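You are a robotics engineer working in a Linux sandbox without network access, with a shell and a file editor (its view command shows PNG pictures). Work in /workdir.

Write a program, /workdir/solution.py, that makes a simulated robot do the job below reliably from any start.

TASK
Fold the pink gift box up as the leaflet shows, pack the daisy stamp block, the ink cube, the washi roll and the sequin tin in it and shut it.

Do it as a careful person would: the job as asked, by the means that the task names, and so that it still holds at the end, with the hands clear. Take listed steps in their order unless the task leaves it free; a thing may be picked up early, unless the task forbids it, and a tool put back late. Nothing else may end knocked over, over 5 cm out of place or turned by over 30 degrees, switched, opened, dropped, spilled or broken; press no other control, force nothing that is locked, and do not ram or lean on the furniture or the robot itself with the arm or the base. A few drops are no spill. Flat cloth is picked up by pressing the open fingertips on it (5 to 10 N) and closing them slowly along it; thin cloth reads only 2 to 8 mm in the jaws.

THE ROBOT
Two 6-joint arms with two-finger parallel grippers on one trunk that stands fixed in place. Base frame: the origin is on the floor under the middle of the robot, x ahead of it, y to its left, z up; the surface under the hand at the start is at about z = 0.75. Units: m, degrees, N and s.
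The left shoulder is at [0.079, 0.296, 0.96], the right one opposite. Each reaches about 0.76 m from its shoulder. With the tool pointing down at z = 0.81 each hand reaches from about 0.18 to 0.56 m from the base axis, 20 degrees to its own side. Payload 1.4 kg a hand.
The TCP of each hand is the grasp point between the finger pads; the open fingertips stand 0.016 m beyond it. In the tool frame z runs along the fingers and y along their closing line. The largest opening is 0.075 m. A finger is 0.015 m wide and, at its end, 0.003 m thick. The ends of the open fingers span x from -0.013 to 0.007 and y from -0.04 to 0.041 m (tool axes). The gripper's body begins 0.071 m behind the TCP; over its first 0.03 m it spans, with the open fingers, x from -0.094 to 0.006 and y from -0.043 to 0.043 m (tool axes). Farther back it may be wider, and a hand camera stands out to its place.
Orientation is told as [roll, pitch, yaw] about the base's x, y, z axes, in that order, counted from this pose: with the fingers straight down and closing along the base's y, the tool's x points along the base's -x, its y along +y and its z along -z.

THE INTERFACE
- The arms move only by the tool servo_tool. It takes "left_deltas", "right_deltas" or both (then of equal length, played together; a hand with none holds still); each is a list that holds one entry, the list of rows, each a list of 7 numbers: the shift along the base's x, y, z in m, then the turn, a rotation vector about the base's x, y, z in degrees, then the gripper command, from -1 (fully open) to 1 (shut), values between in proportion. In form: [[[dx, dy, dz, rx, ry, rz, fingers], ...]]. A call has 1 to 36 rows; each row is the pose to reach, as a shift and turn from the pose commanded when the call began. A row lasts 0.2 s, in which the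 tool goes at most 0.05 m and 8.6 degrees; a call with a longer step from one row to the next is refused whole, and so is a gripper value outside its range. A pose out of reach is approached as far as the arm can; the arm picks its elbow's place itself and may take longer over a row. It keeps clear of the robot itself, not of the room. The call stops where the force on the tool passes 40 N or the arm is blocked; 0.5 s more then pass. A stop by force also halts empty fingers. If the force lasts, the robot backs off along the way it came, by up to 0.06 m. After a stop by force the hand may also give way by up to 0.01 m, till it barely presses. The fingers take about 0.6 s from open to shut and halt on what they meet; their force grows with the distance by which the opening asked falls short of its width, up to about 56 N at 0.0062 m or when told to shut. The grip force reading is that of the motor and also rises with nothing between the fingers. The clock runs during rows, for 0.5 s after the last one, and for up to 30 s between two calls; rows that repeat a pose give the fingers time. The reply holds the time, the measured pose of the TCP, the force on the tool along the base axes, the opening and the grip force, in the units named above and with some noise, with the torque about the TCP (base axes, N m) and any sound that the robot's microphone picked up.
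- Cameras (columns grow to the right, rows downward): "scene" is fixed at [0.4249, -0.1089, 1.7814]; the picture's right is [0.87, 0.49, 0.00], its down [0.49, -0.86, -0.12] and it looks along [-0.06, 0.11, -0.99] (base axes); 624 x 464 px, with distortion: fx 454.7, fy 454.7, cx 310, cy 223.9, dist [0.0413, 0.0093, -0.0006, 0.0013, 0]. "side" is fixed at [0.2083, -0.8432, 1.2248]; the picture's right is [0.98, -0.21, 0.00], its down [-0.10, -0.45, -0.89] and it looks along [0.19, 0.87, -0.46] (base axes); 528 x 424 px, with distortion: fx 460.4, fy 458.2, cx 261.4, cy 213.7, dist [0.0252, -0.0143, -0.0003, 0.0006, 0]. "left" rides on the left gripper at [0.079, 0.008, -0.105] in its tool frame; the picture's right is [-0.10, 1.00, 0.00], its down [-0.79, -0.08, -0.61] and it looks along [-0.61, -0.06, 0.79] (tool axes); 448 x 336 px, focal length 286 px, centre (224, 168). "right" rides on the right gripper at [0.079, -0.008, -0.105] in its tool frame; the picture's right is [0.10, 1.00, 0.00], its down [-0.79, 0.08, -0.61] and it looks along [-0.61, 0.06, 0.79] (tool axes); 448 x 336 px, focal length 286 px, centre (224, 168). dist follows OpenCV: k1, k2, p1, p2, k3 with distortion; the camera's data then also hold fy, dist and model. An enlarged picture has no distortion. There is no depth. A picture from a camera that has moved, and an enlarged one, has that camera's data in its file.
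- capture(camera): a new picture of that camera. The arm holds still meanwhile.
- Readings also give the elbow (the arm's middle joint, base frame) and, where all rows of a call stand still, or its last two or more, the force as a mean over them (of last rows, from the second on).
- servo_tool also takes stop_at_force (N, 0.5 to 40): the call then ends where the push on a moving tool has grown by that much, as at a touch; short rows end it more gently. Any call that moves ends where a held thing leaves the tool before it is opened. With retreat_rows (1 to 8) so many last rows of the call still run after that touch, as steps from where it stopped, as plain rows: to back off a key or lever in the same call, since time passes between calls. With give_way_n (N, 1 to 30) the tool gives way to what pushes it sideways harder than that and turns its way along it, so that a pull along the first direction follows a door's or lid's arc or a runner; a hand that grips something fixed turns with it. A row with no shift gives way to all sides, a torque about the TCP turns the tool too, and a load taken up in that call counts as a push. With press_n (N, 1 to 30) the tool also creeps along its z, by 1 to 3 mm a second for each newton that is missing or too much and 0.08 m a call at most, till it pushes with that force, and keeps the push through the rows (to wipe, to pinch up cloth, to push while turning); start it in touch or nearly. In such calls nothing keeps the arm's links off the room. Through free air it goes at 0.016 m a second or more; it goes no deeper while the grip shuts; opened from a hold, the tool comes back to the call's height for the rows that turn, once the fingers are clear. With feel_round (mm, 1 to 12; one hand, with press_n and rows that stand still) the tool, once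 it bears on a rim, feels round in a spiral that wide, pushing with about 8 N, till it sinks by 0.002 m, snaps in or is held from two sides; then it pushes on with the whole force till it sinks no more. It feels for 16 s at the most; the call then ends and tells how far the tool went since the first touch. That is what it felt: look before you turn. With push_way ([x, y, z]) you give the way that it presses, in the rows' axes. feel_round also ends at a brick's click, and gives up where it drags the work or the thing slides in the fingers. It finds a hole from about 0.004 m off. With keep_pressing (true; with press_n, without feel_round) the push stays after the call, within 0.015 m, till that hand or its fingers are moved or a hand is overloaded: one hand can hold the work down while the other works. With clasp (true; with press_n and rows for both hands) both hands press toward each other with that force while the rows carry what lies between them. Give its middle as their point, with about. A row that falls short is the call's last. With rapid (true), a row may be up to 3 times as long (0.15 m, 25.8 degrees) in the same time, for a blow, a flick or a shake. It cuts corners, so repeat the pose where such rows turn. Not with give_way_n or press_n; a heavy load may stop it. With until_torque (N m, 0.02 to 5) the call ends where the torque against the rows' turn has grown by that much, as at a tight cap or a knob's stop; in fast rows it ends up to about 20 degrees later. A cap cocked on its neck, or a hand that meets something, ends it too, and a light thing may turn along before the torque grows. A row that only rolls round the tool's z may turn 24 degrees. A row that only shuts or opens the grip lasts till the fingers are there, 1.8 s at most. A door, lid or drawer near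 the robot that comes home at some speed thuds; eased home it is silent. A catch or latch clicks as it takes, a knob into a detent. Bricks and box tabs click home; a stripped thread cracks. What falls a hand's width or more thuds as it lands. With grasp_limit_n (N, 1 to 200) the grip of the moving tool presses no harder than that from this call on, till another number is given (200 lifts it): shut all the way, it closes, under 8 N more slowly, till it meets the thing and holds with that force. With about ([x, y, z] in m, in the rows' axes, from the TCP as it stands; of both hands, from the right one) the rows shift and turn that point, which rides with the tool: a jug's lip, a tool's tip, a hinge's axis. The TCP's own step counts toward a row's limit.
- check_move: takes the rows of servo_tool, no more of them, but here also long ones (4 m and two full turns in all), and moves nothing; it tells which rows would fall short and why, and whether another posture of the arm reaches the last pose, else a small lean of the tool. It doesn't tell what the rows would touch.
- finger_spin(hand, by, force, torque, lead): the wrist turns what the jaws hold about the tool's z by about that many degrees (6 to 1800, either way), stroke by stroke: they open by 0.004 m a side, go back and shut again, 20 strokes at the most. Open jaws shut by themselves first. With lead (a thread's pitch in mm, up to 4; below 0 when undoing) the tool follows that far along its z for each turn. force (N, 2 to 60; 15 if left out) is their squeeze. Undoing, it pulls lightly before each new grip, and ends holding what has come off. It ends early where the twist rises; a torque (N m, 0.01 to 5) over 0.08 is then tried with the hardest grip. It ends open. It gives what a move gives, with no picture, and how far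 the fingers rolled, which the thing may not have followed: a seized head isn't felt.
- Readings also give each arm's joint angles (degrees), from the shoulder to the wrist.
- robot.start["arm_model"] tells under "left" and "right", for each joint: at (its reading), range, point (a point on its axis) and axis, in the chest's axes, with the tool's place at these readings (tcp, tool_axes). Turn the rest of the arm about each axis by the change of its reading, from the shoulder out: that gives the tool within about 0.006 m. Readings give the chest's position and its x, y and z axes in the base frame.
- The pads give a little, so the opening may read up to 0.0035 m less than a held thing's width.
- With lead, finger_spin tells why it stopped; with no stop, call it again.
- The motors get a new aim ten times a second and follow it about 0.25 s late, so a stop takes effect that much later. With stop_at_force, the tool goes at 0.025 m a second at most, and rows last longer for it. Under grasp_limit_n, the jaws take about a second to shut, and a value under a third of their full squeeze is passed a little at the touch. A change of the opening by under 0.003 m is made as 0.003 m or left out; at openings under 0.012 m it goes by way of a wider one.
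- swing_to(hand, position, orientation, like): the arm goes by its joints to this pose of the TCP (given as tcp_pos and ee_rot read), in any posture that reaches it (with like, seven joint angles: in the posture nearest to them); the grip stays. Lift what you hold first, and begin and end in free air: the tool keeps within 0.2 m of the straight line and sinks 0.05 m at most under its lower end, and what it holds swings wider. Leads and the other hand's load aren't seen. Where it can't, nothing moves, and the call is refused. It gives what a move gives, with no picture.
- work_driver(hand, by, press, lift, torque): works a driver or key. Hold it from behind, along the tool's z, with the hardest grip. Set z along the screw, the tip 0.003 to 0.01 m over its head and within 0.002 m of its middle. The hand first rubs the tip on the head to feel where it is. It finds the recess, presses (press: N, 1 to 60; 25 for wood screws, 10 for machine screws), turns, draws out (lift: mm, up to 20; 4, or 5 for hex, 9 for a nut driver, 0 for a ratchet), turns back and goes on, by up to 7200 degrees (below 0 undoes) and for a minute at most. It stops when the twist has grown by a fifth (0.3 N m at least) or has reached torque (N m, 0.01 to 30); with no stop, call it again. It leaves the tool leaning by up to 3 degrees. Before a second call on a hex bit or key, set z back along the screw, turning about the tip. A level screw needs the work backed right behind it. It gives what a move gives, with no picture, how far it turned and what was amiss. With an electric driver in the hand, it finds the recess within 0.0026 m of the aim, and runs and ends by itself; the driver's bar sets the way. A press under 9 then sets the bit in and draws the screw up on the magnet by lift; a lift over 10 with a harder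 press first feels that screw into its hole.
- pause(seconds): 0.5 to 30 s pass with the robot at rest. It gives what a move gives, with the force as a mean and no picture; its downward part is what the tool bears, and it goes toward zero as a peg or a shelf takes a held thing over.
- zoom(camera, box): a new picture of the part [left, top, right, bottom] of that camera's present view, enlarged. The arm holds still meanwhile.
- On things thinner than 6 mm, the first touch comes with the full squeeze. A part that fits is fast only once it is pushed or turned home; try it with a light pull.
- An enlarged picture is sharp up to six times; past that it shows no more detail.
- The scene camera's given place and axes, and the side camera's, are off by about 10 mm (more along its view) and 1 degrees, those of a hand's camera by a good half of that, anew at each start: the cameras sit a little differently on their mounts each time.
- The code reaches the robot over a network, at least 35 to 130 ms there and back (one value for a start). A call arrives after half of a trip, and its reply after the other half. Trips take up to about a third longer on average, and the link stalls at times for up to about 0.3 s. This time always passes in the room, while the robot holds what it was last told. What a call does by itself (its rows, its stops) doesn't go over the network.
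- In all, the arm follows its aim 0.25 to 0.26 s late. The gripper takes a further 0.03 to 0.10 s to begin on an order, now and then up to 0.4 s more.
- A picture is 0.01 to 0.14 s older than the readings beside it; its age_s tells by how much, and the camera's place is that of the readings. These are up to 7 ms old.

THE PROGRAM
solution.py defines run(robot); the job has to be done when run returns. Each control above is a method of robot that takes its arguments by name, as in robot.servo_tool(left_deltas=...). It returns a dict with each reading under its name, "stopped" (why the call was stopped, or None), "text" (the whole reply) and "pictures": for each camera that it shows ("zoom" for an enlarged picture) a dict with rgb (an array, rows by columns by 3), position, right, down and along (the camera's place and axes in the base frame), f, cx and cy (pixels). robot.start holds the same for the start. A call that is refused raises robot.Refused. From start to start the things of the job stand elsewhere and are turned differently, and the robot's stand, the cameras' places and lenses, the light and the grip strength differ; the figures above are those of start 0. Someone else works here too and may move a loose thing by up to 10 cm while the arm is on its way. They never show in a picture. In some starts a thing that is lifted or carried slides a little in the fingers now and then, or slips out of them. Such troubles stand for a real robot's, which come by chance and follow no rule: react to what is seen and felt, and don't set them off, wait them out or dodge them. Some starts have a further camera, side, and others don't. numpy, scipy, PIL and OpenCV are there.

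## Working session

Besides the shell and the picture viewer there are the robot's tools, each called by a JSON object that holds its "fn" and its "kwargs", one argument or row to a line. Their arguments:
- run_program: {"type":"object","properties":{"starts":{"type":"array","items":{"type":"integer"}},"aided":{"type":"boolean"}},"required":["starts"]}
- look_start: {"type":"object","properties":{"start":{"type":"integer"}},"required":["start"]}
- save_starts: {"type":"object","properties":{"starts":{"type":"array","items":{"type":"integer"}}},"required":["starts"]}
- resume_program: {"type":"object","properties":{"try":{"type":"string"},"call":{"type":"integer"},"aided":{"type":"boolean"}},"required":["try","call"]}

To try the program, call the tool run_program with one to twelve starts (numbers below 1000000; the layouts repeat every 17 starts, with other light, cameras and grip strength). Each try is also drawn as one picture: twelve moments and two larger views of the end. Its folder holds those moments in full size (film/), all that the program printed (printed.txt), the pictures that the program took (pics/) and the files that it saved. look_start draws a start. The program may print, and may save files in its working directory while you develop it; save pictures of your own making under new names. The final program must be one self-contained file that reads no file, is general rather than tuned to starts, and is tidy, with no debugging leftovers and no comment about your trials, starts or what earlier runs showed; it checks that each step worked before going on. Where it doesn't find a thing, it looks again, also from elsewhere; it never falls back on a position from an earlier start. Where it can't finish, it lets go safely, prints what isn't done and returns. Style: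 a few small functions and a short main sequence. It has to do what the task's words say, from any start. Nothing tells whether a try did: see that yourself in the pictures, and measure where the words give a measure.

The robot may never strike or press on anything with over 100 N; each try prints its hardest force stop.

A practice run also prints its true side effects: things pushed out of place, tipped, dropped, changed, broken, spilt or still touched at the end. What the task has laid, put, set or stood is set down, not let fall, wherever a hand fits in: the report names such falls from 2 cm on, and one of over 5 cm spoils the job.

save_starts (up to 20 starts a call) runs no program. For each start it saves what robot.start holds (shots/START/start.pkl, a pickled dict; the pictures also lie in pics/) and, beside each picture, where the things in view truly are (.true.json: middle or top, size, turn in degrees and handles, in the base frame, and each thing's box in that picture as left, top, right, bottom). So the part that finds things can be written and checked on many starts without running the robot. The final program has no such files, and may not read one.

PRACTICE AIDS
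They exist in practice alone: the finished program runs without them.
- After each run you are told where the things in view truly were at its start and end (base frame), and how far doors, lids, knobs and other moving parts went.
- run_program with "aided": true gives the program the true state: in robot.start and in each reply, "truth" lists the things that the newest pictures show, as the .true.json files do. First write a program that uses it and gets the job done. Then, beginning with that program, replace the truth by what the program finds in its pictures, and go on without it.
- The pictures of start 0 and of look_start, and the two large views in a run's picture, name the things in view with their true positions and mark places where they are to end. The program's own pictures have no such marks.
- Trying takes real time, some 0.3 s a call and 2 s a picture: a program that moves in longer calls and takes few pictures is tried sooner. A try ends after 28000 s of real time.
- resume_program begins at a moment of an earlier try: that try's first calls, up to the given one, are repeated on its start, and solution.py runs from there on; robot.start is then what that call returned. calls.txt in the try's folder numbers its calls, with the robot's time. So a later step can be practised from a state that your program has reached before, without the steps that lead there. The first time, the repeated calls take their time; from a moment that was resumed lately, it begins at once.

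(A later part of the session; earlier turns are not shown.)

```bash
cd /workdir && cat src/a_geom.py src/b_arm.py src/c_box.py
```

```text
"""Fold the pink gift box, pack the four craft things in it and shut it.

Lengths are in mm, angles in degrees, forces in N. The world frame is the robot's
base frame lifted to the table top.
"""
import re

import cv2
import numpy as np
from numpy.linalg import inv, norm
from scipy.optimize import least_squares
from scipy.spatial.distance import cdist
from scipy.spatial.transform import Rotation

X, Y, Z = np.eye(3)
DOWN = np.diag([-1.0, 1.0, -1.0])


class Stuck(Exception):
    """A step cannot be carried out."""


# ---------------------------------------------------------------- geometry

def world(metres):
    return np.array(metres) * 1000 - 750 * Z


def turn(axis, degrees):
    return cv2.Rodrigues(np.asarray(axis, float) * np.radians(degrees))[0]


def rotvec(R):
    return np.degrees(Rotation.from_matrix(R).as_rotvec())


def pose(at=(0, 0, 0), R=np.eye(3)):
    T = np.eye(4)
    T[:3, :3], T[:3, 3] = R, at
    return T


def about(point, axis, degrees):
    R = turn(axis, degrees)
    return pose(point - R @ point, R)


def nudge(x):
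    return pose(x[:3], turn(x[3:], 1))


def between(A, B):
    """Shift and rotation vector that lead from pose A to pose B."""
    return np.r_[B[:3, 3] - A[:3, 3], rotvec(B[:3, :3] @ A[:3, :3].T)]


def advance(A, step):
    return pose(A[:3, 3] + step[:3], turn(step[3:], 1) @ A[:3, :3])


def apply(T, points):
    return np.asarray(points, float) @ T[:3, :3].T + T[:3, 3]


def sin(degrees):
    return np.sin(np.radians(degrees))


def cos(degrees):
    return np.cos(np.radians(degrees))


def stated_pose(picture):
    axes = np.c_[picture["right"], picture["down"], picture["along"]]
    return pose(world(picture["position"]), Rotation.from_matrix(axes).as_matrix())


# ---------------------------------------------------------------- the arms

JOINTS = [0, 1, 3, 4, 5, 6]
STIFFNESS = np.radians([80, 80, 80, 10, 10, 10]) * 1000  # N mm per degree
FRICTION = np.array([0.37, 0.31, 0.33, 0.8, 0.85, 0.9])  # degrees that a joint trails
FRICTION_PER_LEVER = np.array([0, 2.33, 2.3, 5, 5, 0]) / 1000
SAG_PER_LEVER = np.array([0, 2.5, 0, 9, 13, 0]) / 1000
FLEX = np.array([0.06, 0.05, 0.05, 0.9, 1, 0.9]) / 1000  # degrees per N mm that the readings miss
BACKLASH = 0.11
MOST_LEAD = 30  # degrees by which a push may turn the commanded pose
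# Spread of what is calibrated: joint zeros, joint gains, arm base, camera mount.
ERROR_SPREAD = np.r_[[1.5] * 3, [4] * 3, [0.5] * 6, [20] * 3, [1.5] * 3, [0.5] * 6]
TIPS = pose(16 * Z)
PARKED = np.array([-50, 10, 90, 75, 90, 0])


def in_short_steps(last, rows):
    steps = []
    for goal, fingers in rows:
        step = between(last, goal)
        n = int(max(norm(step[:3]) / 48, norm(step[3:]) / 8.2)) + 1
        steps += [(advance(last, step * (k + 1) / n), fingers) for k in range(n)]
        last = goal
    return steps


class Arm:
    """A soft arm, steered by where its fingertips truly are.

    Moves are given in `frame`. They lead the point between the fingertips or, with
    finger = 1 or -1, the tip on that side of the tool's y.
    """

    def __init__(self, robot, name):
        self.robot, self.name, self.reply = robot, name, robot.start
        model, chest = robot.start["arm_model"][name], world(robot.start["chest position"])
        self.home, ranges, points, axes = (np.array(model[key])[JOINTS]
                                           for key in ("at", "range", "point", "axis"))
        self.low, self.high = ranges.T
        self.low[2] = 38  # a straighter elbow does not follow its commands
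        self.points, self.axes = points * 1000 + chest, axes / norm(axes, axis=1)[:, None]
        tool_axes = Rotation.from_matrix(np.transpose(model["tool_axes"])).as_matrix()
        self.tool = self.command = pose(np.array(model["tcp"]) * 1000 + chest, tool_axes)
        self.mount = inv(self.tool) @ stated_pose(robot.start["pictures"][name])
        self.errors, self.frame = np.zeros(len(ERROR_SPREAD)), np.eye(4)
        self.q, self.way, self.trim = self.home.copy(), np.zeros(6), np.zeros(6)
        self.gap, self.finger, self.push, self.clicked = 75.0, 0, np.zeros(3), False
        self.rows, self.last_row, self.squeeze, self.adrift, self.other = [], (self.tool, -1), 25, False, None

    def chain(self, q):
        """The TCP as the robot reads it, and each joint's place and axis."""
        T, points, axes = np.eye(4), [], []
        for point, axis, angle in zip(self.points, self.axes, q - self.home):
            points.append(apply(T, point))
            axes.append(T[:3, :3] @ axis)
            T = T @ about(point, axis, angle)
        return T @ self.tool, np.array(points), np.array(axes)

    def torques(self, q, point, force):
        T, points, axes = self.chain(q)
        return (axes * np.cross(apply(T, point) - points, force)).sum(1)

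    def true_tool(self, q, way=0, errors=None):
        e = self.errors if errors is None else errors
        slack = SAG_PER_LEVER * self.torques(q, (-44, 0, -120), -Z) - BACKLASH * way
        q = q + slack + e[:6] + e[6:12] * np.radians(q - self.home)
        return pose(400 * X) @ nudge(e[12:18]) @ pose(-400 * X) @ self.chain(q)[0]

    def true_camera(self, q, way, errors):
        return self.true_tool(q, way, errors) @ nudge(errors[18:]) @ self.mount

    def solve(self, goal, q, true=True):
        """Joint readings that bring the TCP to the goal, and what is then missing."""
        low, high = (self.low + 3, self.high - 3) if true else (self.low - 30, self.high + 30)
        for _ in range(40):
            T, points, axes = self.chain(q)
            miss = between(self.true_tool(q) if true else T, goal) * [1, 1, 1, 2, 2, 2]
            if norm(miss) < 0.03:
                break
            J = np.c_[np.radians(np.cross(axes, T[:3, 3] - points)), 2 * axes].T
            for joint in (2, 5, 3, 0):
                step = np.linalg.solve(J.T @ J + 0.003 * np.eye(6), J.T @ miss)
                if q[joint] == (high if step[joint] > 0 else low)[joint]:
                    J[:, joint] = 0
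            step /= max(1, abs(step).max() / 15)
            q = np.clip(q + step, low, high)
        return q, norm(miss)

    def reaches(self, T):
        return self.solve(T @ inv(TIPS), self.home)[1] < 1

    def first_reachable(self, frame, points, turns):
        """The first of the turns in which the fingertips reach all points."""
        for R in turns:
            if all(self.reaches(frame @ pose(at, R)) for at in points):
                return R
        raise Stuck(f"the {self.name} hand cannot reach")

    def heading(self, point):
        return np.degrees(np.arctan2(point[1] - self.points[0, 1], point[0] - self.points[0, 0]))

    def read(self, key):
        return np.array(self.reply[f"{self.name}_{key}"])

    def joints(self):
        R = Rotation.from_euler("xyz", self.read("ee_rot"), degrees=True).as_matrix() @ DOWN
        return self.solve(pose(world(self.read("tcp_pos")), R), self.read("joint angles")[JOINTS], False)[0]

    def opening(self):
        return self.read("opening") * 1000

    def led(self):
        return TIPS @ pose(self.finger * self.gap / 2 * Y)

    def aim(self, q=None):
        return inv(self.frame) @ self.true_tool(self.q if q is None else q) @ self.led()

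    def at(self):
        return self.aim(self.joints() - FLEX * self.load())[:3, 3]

    def load(self):
        torques = self.torques(self.q, self.led()[:3, 3], self.push)
        return torques / max(1, norm(torques * (1 / STIFFNESS + FLEX) @ self.chain(self.q)[2]) / MOST_LEAD)

    def queue(self, q, grip=None):
        """Add a row that leads the joints by their friction and by the push that is wanted."""
        self.way = np.clip(self.way + 12 * (q - self.q), -1, 1)
        self.trim *= np.exp(-abs(q - self.q) / 6)
        self.q = q
        lead = self.friction() * self.way + self.trim + self.load() * (1 / STIFFNESS + FLEX)
        goal = self.chain(np.clip(q + lead, self.low + 1, self.high - 1))[0]
        self.rows.append((goal, np.clip(1 - (self.gap if grip is None else grip) / 37.5, -1, 1)))

    def friction(self):
        return FRICTION + FRICTION_PER_LEVER * abs(self.torques(self.q, (-44, 0, -131), -Z))

    def plan(self, at=None, R=None, gap=None, push=None, grip=None, pace=12, rows=1):
        """Queue a straight move; what is left out stays. `grip` is an opening asked short of `gap`."""
        first, gap0, push0 = self.aim(), self.gap, self.push
        step = between(first, pose(first[:3, 3] if at is None else at, first[:3, :3] if R is None else R))
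        gap = gap0 if gap is None else gap
        push = push0 if push is None else self.frame[:3, :3] @ push
        n = int(np.ceil(max(rows, norm(step[:3]) / pace, norm(step[3:]) / min(pace / 2.5, 8),
                            abs(gap - gap0) / min(pace, 20), norm((push - push0) / [1.2, 1.2, 4]))))
        for t in np.arange(1, n + 1) / n:
            self.gap, self.push = gap0 + (gap - gap0) * t, push0 + (push - push0) * t
            q, miss = self.solve(self.frame @ advance(first, step * t) @ inv(self.led()), self.q)
            if miss > 2: log('IK short', self.name, round(miss), q)  #dev
            if miss > 15:
                raise Stuck(f"the {self.name} hand cannot reach")
            self.queue(q, grip)
        return self

    def play(self, squeeze=25):
        """Send the queued rows. Where something leaves the grip, note it and go on."""
        rows, self.rows, self.squeeze, stops = self.rows, [], squeeze, 0
        while rows:
            rows = in_short_steps(self.command, rows)
            part, self.last_row = rows[:36], rows[-1]
            deltas = [np.r_[between(self.command, T) / [1e3, 1e3, 1e3, 1, 1, 1], fingers].tolist()
                      for T, fingers in part]
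            self.other.reply, before = self.reply, self.command
            self.reply = self.robot.servo_tool(**{f"{self.name}_deltas": [deltas]}, grasp_limit_n=squeeze)
            remarks(self.reply)  #dev
            self.command, done = part[-1][0], len(part)
            self.clicked |= "click" in self.reply["text"]
            if self.reply["stopped"] or "out of reach" in self.reply["text"]:
                done, stops = int(re.search(r"rows? (\d+)|$", self.reply["text"])[1] or done), stops + 1
                self.recover([before, *(T for T, _ in part)][done - 1:done + 1])
                if stops > 3 or not re.search("left the tool|blocked", self.reply["text"]):
                    self.q, self.push, self.way, self.trim = self.joints(), 0 * Z, np.zeros(6), np.zeros(6)
                    self.last_row = self.command, part[done - 1][1]
                    raise Stuck(f"the {self.name} arm was held up")
                done -= 1
            self.other.reply, rows = self.reply, rows[done:]

    def recover(self, step):
        """A stop sets both arms' commands to where they stood; the moving one has run on a little since."""
        first, last = (self.solve(T, self.q, False)[0] for T in step)
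        run_on = np.clip(1.25 * (last - first), -self.friction(), self.friction()) * bool(self.reply["stopped"])
        self.command, self.adrift = self.chain(self.joints() - run_on)[0], True
        if self.reply["stopped"]:
            other = self.other
            other.command, other.adrift, other.rows = other.chain(other.joints())[0], True, [other.last_row]
            other.reply, reply = self.reply, self.reply
            other.play(other.squeeze)
            self.reply = reply

    def go(self, *args, squeeze=25, **kwargs):
        self.plan(*args, **kwargs).play(squeeze)

    def follow(self, at, R=None, gap=None, more=0, least=-8, most=8):
        """A short move that pushes harder, within limits, as far as the card has kept the fingers from their aim."""
        axes = self.frame[:3, :3]
        levers = np.array([self.torques(self.q, self.led()[:3, 3], axis) for axis in axes.T])
        give = np.radians(levers / STIFFNESS) @ levers.T + np.eye(3)
        push = self.push @ axes + more + np.linalg.solve(give, self.aim()[:3, 3] - self.at())
        self.go(at, R, gap, np.clip(push, least, most), rows=2)

    def settle(self, within=1.2):
        """Trim away what friction has left between the aim and the readings."""
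        for _ in range(3):
            if norm(self.at() - self.aim()[:3, 3]) < within:
                break
            miss, friction = self.q - self.joints(), self.friction()
            held = friction * self.way + self.trim + miss
            off = abs(miss) > [0.05, 0.05, 0.07, 0.12, 0.15, 0.3]
            self.way = np.where(off, np.sign(miss), self.way)
            trim = np.where(held * self.way > 0.6 * friction, held, 0.85 * friction * self.way)
            self.trim = np.where(off, np.clip(trim - friction * self.way, -friction, friction), self.trim)
            self.go()

    def swing(self, q, height):
        """Queue a move through free air, joint by joint, that stays above a height."""
        first = self.q
        n = int(abs(q - first).max() / 5) + 2
        for t in np.arange(1, n + 1) / n:
            self.queue(self.raised(first + (q - first) * (0.5 - cos(180 * t) / 2), height))

    def raised(self, q, height):
        T = self.true_tool(q)
        return self.solve(pose(max(0, height - (T @ TIPS)[2, 3]) * Z) @ T, q)[0]

    def rise(self, height):
        """Go up into free air. After a stop the commanded pose is unknown, so it is set anew there."""
        self.push = 0 * Z
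        self.swing(self.raised(self.q, height), -50)
        if self.adrift:
            self.play()
            self.reply = self.robot.swing_to(
                hand=self.name, position=(self.command[:3, 3] / 1000 + 0.75 * Z).tolist(),
                orientation=Rotation.from_matrix(self.command[:3, :3] @ DOWN).as_euler("xyz", degrees=True).tolist(),
                like=self.read("joint angles").tolist())
            remarks(self.reply)  #dev
            self.adrift = False

    def travel(self, frame, at, R, gap, finger=0, height=100):
        """Rise, cross over at a safe height and come down to a pose in a new frame."""
        self.rise(height)
        self.frame, self.gap, self.finger = frame, gap, finger
        q, miss = self.solve(frame @ pose(at, R) @ inv(self.led()), self.home)
        if miss > 15:
            raise Stuck(f"the {self.name} hand cannot reach")
        self.swing(self.raised(q, height), height)
        self.plan().go(at, R, rows=2)

    def park(self):
        if abs(self.q - PARKED).max() > 1:
            self.plan(push=0 * Z).rise(200)
            self.gap = 75
            self.swing(PARKED, 180)
            self.play()

    def touch(self):
        """Come down until the fingers bear, and take where they stand as the aim."""
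        for _ in range(15):
            self.go(self.aim()[:3, 3] - 3 * Z)
            if _ > 6: log('touch', self.at(), self.aim()[:3, 3], self.read('ft_force'))  #dev
            if self.read("ft_force")[2] > 2 and self.at()[2] - self.aim()[2, 3] > 4:
                self.q = self.joints()
                return
        raise Stuck("the fingers found nothing to bear on")


# ---------------------------------------------------------------- the box
# In the box's frame x points to the side that is far from the robot, y to the front wall.

def mirrored(half):
    return half + [(-x, y) for x, y in half[::-1]]


def cut_pattern():
    """Each panel's parent, the way it sticks out, its crease's place that way, its outline."""
    panels = {
        "base": (None, Y, 0, mirrored([(96.5, -86.5), (96.5, 86.5)])),
        "front": ("base", Y, 86.5, mirrored([(97.7, 86.5), (97.7, 134.7)])),
        "top": ("front", Y, 134.7, mirrored([(93.5, 134.7), (93.5, 141.3)])),
        "inner": ("top", Y, 141.3, mirrored([(93.5, 141.3), (91, 186.5), (70, 186.5),
                                             (70, 189.3), (36, 189.3), (36, 186.5)])),
        "back": ("base", -Y, 86.5, mirrored([(96.5, -134.7), (96.5, -86.5)])),
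        "lid": ("back", -Y, 134.7, mirrored([(92.3, -297.5), (92.3, -134.7)])),
        "flap": ("lid", -Y, 297.5, mirrored([(76, -336.5), (87.5, -297.5)])),
    }
    for s, which in ((1, "far"), (-1, "near")):
        side = f"{which} side"
        for name, parent, out, crease, outline in (
                ("side", "base", s * X, 96.5, [(96.5, -83.3), (144.5, -83.3), (144.5, 83.3), (96.5, 83.3)]),
                ("front ear", side, Y, 83.3,
                 [(99.5, 83.3), (142.6, 83.3), (142.6, 122), (133, 142.3), (99.5, 142.3)]),
                ("back ear", side, -Y, 83.3,
                 [(99.5, -138.3), (133, -138.3), (142.6, -119), (142.6, -83.3), (99.5, -83.3)]),
                ("wing", "lid", s * X, 92.3, [(92.3, -290), (132, -274.5), (132, -184), (125, -170),
                                              (116, -156), (105, -145.5), (92.3, -140)])):
            panels[f"{which} {name}"] = (parent, out, crease, [(s * x, y) for x, y in outline][::s])
    return panels


PANELS = cut_pattern()
SLOTS = [[(a, 77.5), (a, 81.7), (b, 81.7), (b, 77.5)] for a, b in ((35, 71.2), (-71.2, -35))]
HALF_CARD = 1.5


def inside(outline, points):
    a = np.array(outline)
    d, y = np.roll(a, -1, 0) - a, points[:, 1, None] - a[:, 1]
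    crossed = ((y < 0) != (y < d[:, 1])) & (points[:, 0, None] < a[:, 0] + y * d[:, 0] / (d[:, 1] + 1e-9))
    return crossed.sum(1) % 2 == 1


def rim_points():
    """Points round all panels: place, outward normal, panel number, whether the edge is cut."""
    outlines = [panel[3] for panel in PANELS.values()]
    found = []
    for number, outline in [*enumerate(outlines), *((0, slot) for slot in SLOTS)]:
        corners = np.c_[outline, np.zeros(len(outline))]
        for a, edge in zip(corners, np.roll(corners, -1, 0) - corners):
            n = int(norm(edge) / 4)
            found += [(a + edge * (k + 0.5) / n, np.cross(edge, Z) / norm(edge), number) for k in range(n)]
    points, normals, numbers = map(np.array, zip(*found))
    beyond = sum(inside(outline, points + 0.2 * normals).astype(int) for outline in outlines + SLOTS)
    return points, normals, numbers, beyond != 1


RIM, RIM_NORMAL, RIM_PANEL, RIM_CUT = rim_points()


def panel_poses(place, angles):
    poses = {None: place @ pose(HALF_CARD * Z)}
    for name, (parent, out, crease, _) in PANELS.items():
        poses[name] = poses[parent] @ about(crease * out, np.cross(out, Z), angles[name])
    return np.array([poses[name] for name in PANELS])
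```

```bash
cd /workdir && cat src/d_eye.py
```

```text
# ---------------------------------------------------------------- seeing

class View:
    """A picture, with the place of its camera and maps for finding the card's edges."""

    def __init__(self, picture, camera):
        self.rgb, self.camera = picture["rgb"], camera
        self.focal, self.centre = picture["f"], np.array([picture["cx"], picture["cy"]])
        r, g, b = cv2.GaussianBlur(self.rgb.astype(np.float32), (0, 0), 0.7).transpose(2, 0, 1)
        self.tint = 0.65 * r + 0.35 * b - g
        self.pink = self.tint / (g + 20)
        dark = cv2.morphologyEx(np.uint8(r < 62), cv2.MORPH_OPEN, np.ones((7, 7)))
        self.clear = 1 - cv2.dilate(dark, np.ones((9, 9))).astype(np.float32)

    def pixels(self, points):
        """Where points given in the camera's frame appear."""
        return points[..., :2] / np.maximum(points[..., 2:], 1) * self.focal + self.centre

    def nearest_edges(self, pixels, normals, reach):
        """How far along each normal the pink ends: very far where it goes on, nan where there is none."""
        t = np.arange(-reach - 3, reach + 3.1, 0.5)
        line = pixels[:, None] + normals[:, None] * t[:, None]
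        tint, pink, clear = (sample(image, line) for image in (self.tint, self.pink, self.clear))
        drop = 1 - (0.6 * tint[:, 8:-4] + 0.4 * tint[:, 10:-2]) / np.maximum(tint[:, 2:-10], 1)
        slope = tint[:, 4:-8] - tint[:, 8:-4]
        good = (slope >= np.roll(slope, 1, 1)) & (slope > np.roll(slope, -1, 1)) & (slope > 2)
        good &= (pink[:, :-12] > 0.1) & (clear[:, 6:-6] + clear[:, 12:] > 1.99) & (drop > 0.3)
        merit = good * (1 + np.minimum(drop, 0.8) - 0.5 * abs(t[6:-6]) / reach)
        near = merit.argmax(1)[:, None] + np.arange(3, 9)
        weight = np.take_along_axis(np.maximum(-np.diff(tint), 1e-6), near, 1)
        offsets = np.where(good.any(1), (weight * t[near]).sum(1) / weight.sum(1) + 0.25, 1e4)
        return np.where(good.any(1) | (pink[:, len(t) // 2] > 0.1), offsets, np.nan)


def sample(image, pixels):
    return cv2.remap(image, np.float32(pixels - 0.5), None, cv2.INTER_LINEAR)


def on_rim(poses, offset=0):
    """The rim points on the faces that the camera sees; poses and points are in its frame."""
    facing = -np.sign((poses[:, :3, 2] * poses[:, :3, 3]).sum(1))
    points = RIM + offset + HALF_CARD * facing[RIM_PANEL, None] * Z
    return np.einsum("nij,nj->ni", poses[RIM_PANEL, :3, :3], points) + poses[RIM_PANEL, :3, 3]


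def card_depth(poses, points):
    """At what fraction of the way to each point the line of sight first meets card."""
    depth = np.full(len(points), np.inf)
    for back, panel in zip(inv(poses), PANELS.values()):
        rays = points @ back[:3, :3].T
        t = (np.sign(back[2, 3]) * HALF_CARD - back[2, 3]) / (rays[:, 2] + 1e-9)
        met = (t > 0) & inside(panel[3], back[:3, 3] + rays * t[:, None])
        depth[met] = np.minimum(depth, t)[met]
    return depth


def measure_edges(view, poses, reach):
    """The rim points that should show as an edge: number, pixel, normal, offset of the edge seen."""
    points, outer = on_rim(poses), on_rim(poses, 4 * RIM_NORMAL)
    pixels = view.pixels(points)
    normals = (view.pixels(on_rim(poses, np.cross(Z, RIM_NORMAL))) - pixels) @ [[0, -1], [1, 0]]
    normals /= norm(normals, axis=1)[:, None] + 1e-9
    width = ((view.pixels(outer) - pixels) * normals).sum(1)
    normals *= np.sign(width)[:, None]
    cut_shows = RIM_CUT & (((outer - points) * points).sum(1) < -norm(points, axis=1))
    shown = (card_depth(poses, points) > 1 - 2 / norm(points, axis=1)) & (points[:, 2] > 30)
    shown &= (cut_shows | np.isinf(card_depth(poses, outer))) & (abs(width) > 0.5)
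    shown = np.flatnonzero(shown & (sample(view.clear, pixels[None])[0] > 0.99))
    offsets = view.nearest_edges(pixels[shown], normals[shown], reach) if len(shown) else np.zeros(0)
    shown = shown[~np.isnan(offsets)]
    return shown, pixels[shown], normals[shown], offsets[~np.isnan(offsets)]


def fit_edges(views, model, spread, x, reaches):
    """Fit x so that model(x), the panel poses in each view's frame, lies on the edges seen.

    Returns x, its remaining uncertainty, and the edges met less half of those missed.
    """
    for reach in reaches:
        now, moved = model(x), [model(x + 0.01 * e) for e in np.eye(len(x))]
        J, offsets = [], []
        for k, view in enumerate(views):
            shown, pixels, normals, offset = measure_edges(view, now[k], reach)
            J.append([((view.pixels(on_rim(m[k])[shown]) - pixels) * normals).sum(1) * 100 for m in moved])
            offsets.append(offset)
        J, offsets, step = np.hstack(J).T, np.hstack(offsets), 0 * x
        for sharpness in range(2, 8):
            weight = (2 / reach / (1 + ((offsets - J @ step) * sharpness / reach) ** 2)) ** 2
            known = J.T @ (J * weight[:, None]) + np.diag(spread ** -2.0)
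            step = np.linalg.solve(known, J.T @ (weight * offsets) - x / spread ** 2)
        x = x + step
    met = abs(offsets - J @ step) < 1.5
    return x, np.sqrt(np.diag(inv(known))), met.sum() - 0.5 * (~met).sum()


CELL = 4
GRID = np.stack(np.meshgrid(np.arange(0, 900, CELL), np.arange(-800, 600, CELL), [0], indexing="ij"), -1)[:, :, 0]


def from_above(view, image, height, grid=GRID):
    return sample(image, view.pixels(apply(inv(view.camera), grid + height * Z)))


class Bench:
    """The robot's arms and cameras, and what is known of the box."""

    def __init__(self, robot):
        self.robot, self.left, self.right = robot, Arm(robot, "left"), Arm(robot, "right")
        self.left.other, self.right.other = self.right, self.left
        self.scene, self.scene_fix = robot.start["pictures"]["scene"], np.eye(4)
        self.place, self.angles = np.eye(4), dict.fromkeys(PANELS, 0.0)

    def scene_view(self, points=None):
        """An undistorted picture from the scene camera, enlarged to the given points."""
        size = np.array(self.scene["rgb"].shape[1::-1])
        corners = np.array([0 * size, size])
        if points is not None:
            whole = View(self.scene, self.scene_fix @ stated_pose(self.scene))
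            pixels = whole.pixels(apply(inv(whole.camera), points))
            corners = np.clip([pixels.min(0) - 25, pixels.max(0) + 25], [[0], [40]], [size - 40, size])
        picture = self.robot.zoom(camera="scene", box=corners.astype(int).ravel().tolist())["pictures"]["zoom"]
        return View(picture, self.scene_fix @ stated_pose(picture))

    def hand_view(self, arm):
        picture = self.robot.capture(camera=arm.name)["pictures"][arm.name]
        q = arm.solve(stated_pose(picture) @ inv(arm.mount), arm.q, False)[0]
        view = View(picture, arm.true_camera(q, arm.way, arm.errors))
        view.posture = q, arm.way
        return view

    def crease(self, name):
        """A frame on a panel's crease: x points into the parent panel, z out of its inner face."""
        parent, out, distance, _ = PANELS[name]
        T = panel_poses(self.place, self.angles)[list(PANELS).index(parent)]
        return T @ pose(distance * out, np.c_[-out, np.cross(out, Z), Z])

    def look(self, arm, name=None):
        """Measure where the box lies and how far one crease is folded."""
        views = [self.scene_view(on_rim(panel_poses(self.place, self.angles))), self.hand_view(arm)]
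        names = [name] if name else []
        spread = np.r_[20, 20, 8, [15] * len(names), [1.5] * 3, [0.3] * 3, 1, 1]
        keep('look', views=[(cv2.imencode('.jpg', v.rgb, [1, 97])[1].ravel(), v.focal, v.centre, v.camera) for v in views], place=self.place, angles=dict(self.angles), name=name, truth=self.robot.truth, to_mine=getattr(self, 'to_mine', None), arm=arm.name)  #dev

        def unpack(x, guess):
            angles = {**self.angles, **{name: guess + change for name, change in zip(names, x[3:])}}
            return self.place @ pose((x[0], x[1], 0), turn(Z, x[2])), angles

        def attempt(guess):
            def model(x):
                poses = panel_poses(*unpack(x, guess))
                return [inv(views[0].camera @ pose((*x[-2:], 0))) @ poses,
                        inv(views[1].camera @ nudge(x[-8:-2])) @ poses]
            return *fit_edges(views, model, spread, 0 * spread, (30, 20, 12, 7, 4, 3)), guess

        x, doubt, score, guess = max(map(attempt, range(0, 106, 10) if name else [0]), key=lambda result: result[2])
        self.place, self.angles = unpack(x, guess)
        report(self, names, score, x, doubt)  #dev
        if score < 0:
            raise Stuck("the box is not seen as it should be")

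    def let_go(self):
        for arm in self.left, self.right:
            arm.park()


def find_blank(bench):
    """Find the flat blank from above, and true the scene camera up on it."""
    view = bench.scene_view()
    seen = np.float32(from_above(view, view.pink, 3) > 0.15)
    seen -= 0.5 * from_above(view, view.clear, 3)
    patch = GRID[:175, :175] - GRID[87, 87]
    matches = []
    for yaw in range(-180, 180, 4):
        points = patch.reshape(-1, 3) @ turn(Z, yaw)
        shape = np.any([inside(panel[3], points) for panel in PANELS.values()], 0)
        overlap = cv2.filter2D(seen, -1, np.float32(shape).reshape(175, 175), borderType=cv2.BORDER_CONSTANT)
        matches.append((overlap.max(), yaw, overlap.argmax()))
    _, yaw, cell = max(matches)
    rough = pose(GRID.reshape(-1, 3)[cell], turn(Z, yaw))
    view = bench.scene_view(apply(rough, RIM))

    def place(x):
        return rough @ pose((x[0], x[1], 0), turn(Z, x[2]))

    x, _, score = fit_edges([view], lambda x: [inv(view.camera @ nudge(x[3:])) @ panel_poses(place(x), bench.angles)],
                            np.r_[50, 50, 20, 10, 10, 20, 1, 1, 0.5], np.zeros(9), (20, 12, 7, 4, 3, 3))
    log('blank', place(x)[:2, 3], yaw, x, score)  #dev
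    if score < 150:
        raise Stuck("the flat box was not found")
    bench.place, bench.scene_fix = place(x), view.camera @ nudge(x[3:]) @ inv(view.camera) @ bench.scene_fix


def true_mount(views, mount):
    """Where the camera sits on the hand, from where it sees the corners of the open fingertips."""
    corners = np.array([[6.4, -38.7, 15], [6.4, 38.7, 15]])
    red = np.float32(np.percentile([view.rgb[..., 0] for view in views], 60, axis=0))
    window = np.stack(np.meshgrid(np.arange(-35, 35, 0.25), np.arange(-45, 45, 0.25)), -1)

    def expected(x):
        return views[0].pixels(apply(inv(pose(x[:3], turn(Z, x[3])) @ mount), corners))

    seen = []
    for pixel in expected(np.zeros(4)):
        patch = sample(red, pixel + window)
        parts = cv2.connectedComponents(np.uint8(patch < (patch[-1].min() + np.median(patch[:40])) / 2))[1]
        finger = parts == parts[-1, patch[-1].argmin()]
        top = finger.any(1).argmax()
        seen.append(pixel + [window[top, finger[top + 6], 0].mean(), window[top, 0, 1]])
    x = least_squares(lambda x: (expected(x) - seen).ravel(), np.zeros(4)).x
    log('mount', x)  #dev
    return pose(x[:3], turn(Z, x[3])) @ mount


def calibrate(bench, arm, viewpoints):
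    """Learn from views of the flat blank how far the arm's readings are off."""
    flat, views = panel_poses(bench.place, bench.angles), []
    for at, R in viewpoints:
        arm.travel(np.eye(4), at, R, 75, height=90)
        views.append(bench.hand_view(arm))
    arm.mount = true_mount(views, arm.mount)

    def refit(errors, count, reaches):
        def model(x):
            return [inv(arm.true_camera(*view.posture, x)) @ flat for view in views[:count]]
        errors, _, score = fit_edges(views[:count], model, ERROR_SPREAD, errors, reaches)
        return score, tuple(errors)

    wrist_errors = [np.r_[0, 0, 0, a, b, np.zeros(19)] for a in (-5, 0, 5) for b in (-4, 0, 4)]
    score, errors = max(refit(errors, 2, (40, 30, 20, 12, 7, 4)) for errors in wrist_errors)
    for count in range(3, len(views) + 1):
        score, errors = refit(np.array(errors), count, (25, 12, 6, 3))
        log(score, end=' ')  #dev
    log('cal', arm.name, np.array(errors))  #dev
    if score < 70 * len(views):
        raise Stuck(f"the {arm.name} hand could not be trued up")
    arm.errors = np.array(errors)


# Log ratios red/green and green/blue, counted from those of the table.
COLOURS = {"table": (0, 0), "board": (0.14, 0.26), "card": (0.36, -0.08), "card in shade": (0.6, 0.05),
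           "daisy stamp block": (0.28, 0.32), "sequin tin": (0.07, 0.5),
           "ink cube": (-0.36, -0.42), "washi roll": (-0.33, 0.4)}
# Width of each thing, and how far down from its top it keeps its colour.
THINGS = {"daisy stamp block": (45, 14), "ink cube": (34, 9), "washi roll": (46, 19), "sequin tin": (42, 0)}
SQUARE, TOP = ("daisy stamp block", "ink cube"), 28


def colour_mask(view, name):
    logs = np.log(cv2.GaussianBlur(np.float32(view.rgb), (0, 0), 0.8) + 8)
    ratios = logs[..., :2] - logs[..., 1:]

    def commonest(colour):
        lit = ratios[view.clear > 0]
        for spread in (0.12, 0.08, 0.06, 0.04, 0.04):
            colour = np.median([colour, *lit[norm(lit - colour, axis=1) < spread][::20]], axis=0)
        return colour

    ratios -= commonest((0.05, 0.09))
    ratios *= np.clip(norm(COLOURS["board"]) / norm(commonest(COLOURS["board"])), 0.8, 1.3)
    nearest = np.argmin([norm(ratios - colour, axis=2) for colour in COLOURS.values()], 0)
    return np.float32(nearest == list(COLOURS).index(name))


def find_thing(view, name):
    """The pose of a thing's foot, or None where it is not seen whole."""
    width, depth = THINGS[name]
    mask = colour_mask(view, name)
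    cell = cv2.blur(from_above(view, mask, TOP), (width // CELL,) * 2).argmax()
    patch = (GRID[:121, :121] - GRID[60, 60]) / CELL + GRID.reshape(-1, 3)[cell]
    foot = np.ones(patch.shape[:2], np.uint8)
    for height in (TOP, TOP - depth):
        seen = cv2.blur(from_above(view, mask, height, patch), (3, 3)) > 0.5
        seen = cv2.morphologyEx(np.uint8(seen), cv2.MORPH_CLOSE, np.ones((9, 9)))
        outlines = cv2.findContours(seen, cv2.RETR_EXTERNAL, cv2.CHAIN_APPROX_NONE)[0]
        if not outlines:
            return None
        foot *= cv2.fillConvexPoly(0 * seen, cv2.convexHull(max(outlines, key=len)), 1)
    if not 0.5 < foot.sum() / width ** 2 < 1.35:
        return None
    points = patch[foot > 0]
    return pose(points.mean(0), turn(Z, cv2.minAreaRect(np.float32(points[:, :2]))[2]))


def find_room(bench):
    """Find the table's near edge and the board. Away from the robot, the table is free as far as the blank lies."""
    view, (x, y) = bench.scene_view(), bench.place[:2, 3]
    shade = np.log(from_above(view, np.float32(view.rgb[..., 1]), 0) + 10)[:, abs(GRID[0, :, 1] - y) < 350]
    steps, places = np.median(abs(shade[2:] - shade[:-2]), axis=1), GRID[1:-1, 0, 0]
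    steps *= (x - 300 < places) & (places < x - 155)
    bench.edge = places[steps > 0.5 * steps.max()].max()
    bench.far = apply(bench.place, RIM)[:, 0].max()
    wood = np.uint8(cv2.blur(from_above(view, colour_mask(view, "board"), 8), (3, 3)) > 0.4)
    near = (GRID[..., 0] > bench.edge) & (norm(GRID - apply(bench.place, 300 * Y), axis=2) < 400)
    _, parts, stats, _ = cv2.connectedComponentsWithStats(wood * near)
    if len(stats) < 2:
        raise Stuck("the board with the things was not found")
    bench.board = GRID[parts == 1 + stats[1:, cv2.CC_STAT_AREA].argmax()][:, :2]
    log('room', bench.edge, round(bench.far), len(bench.board), bench.board.mean(0), bench.board[bench.board[:, 1].argmin()])  #dev
```

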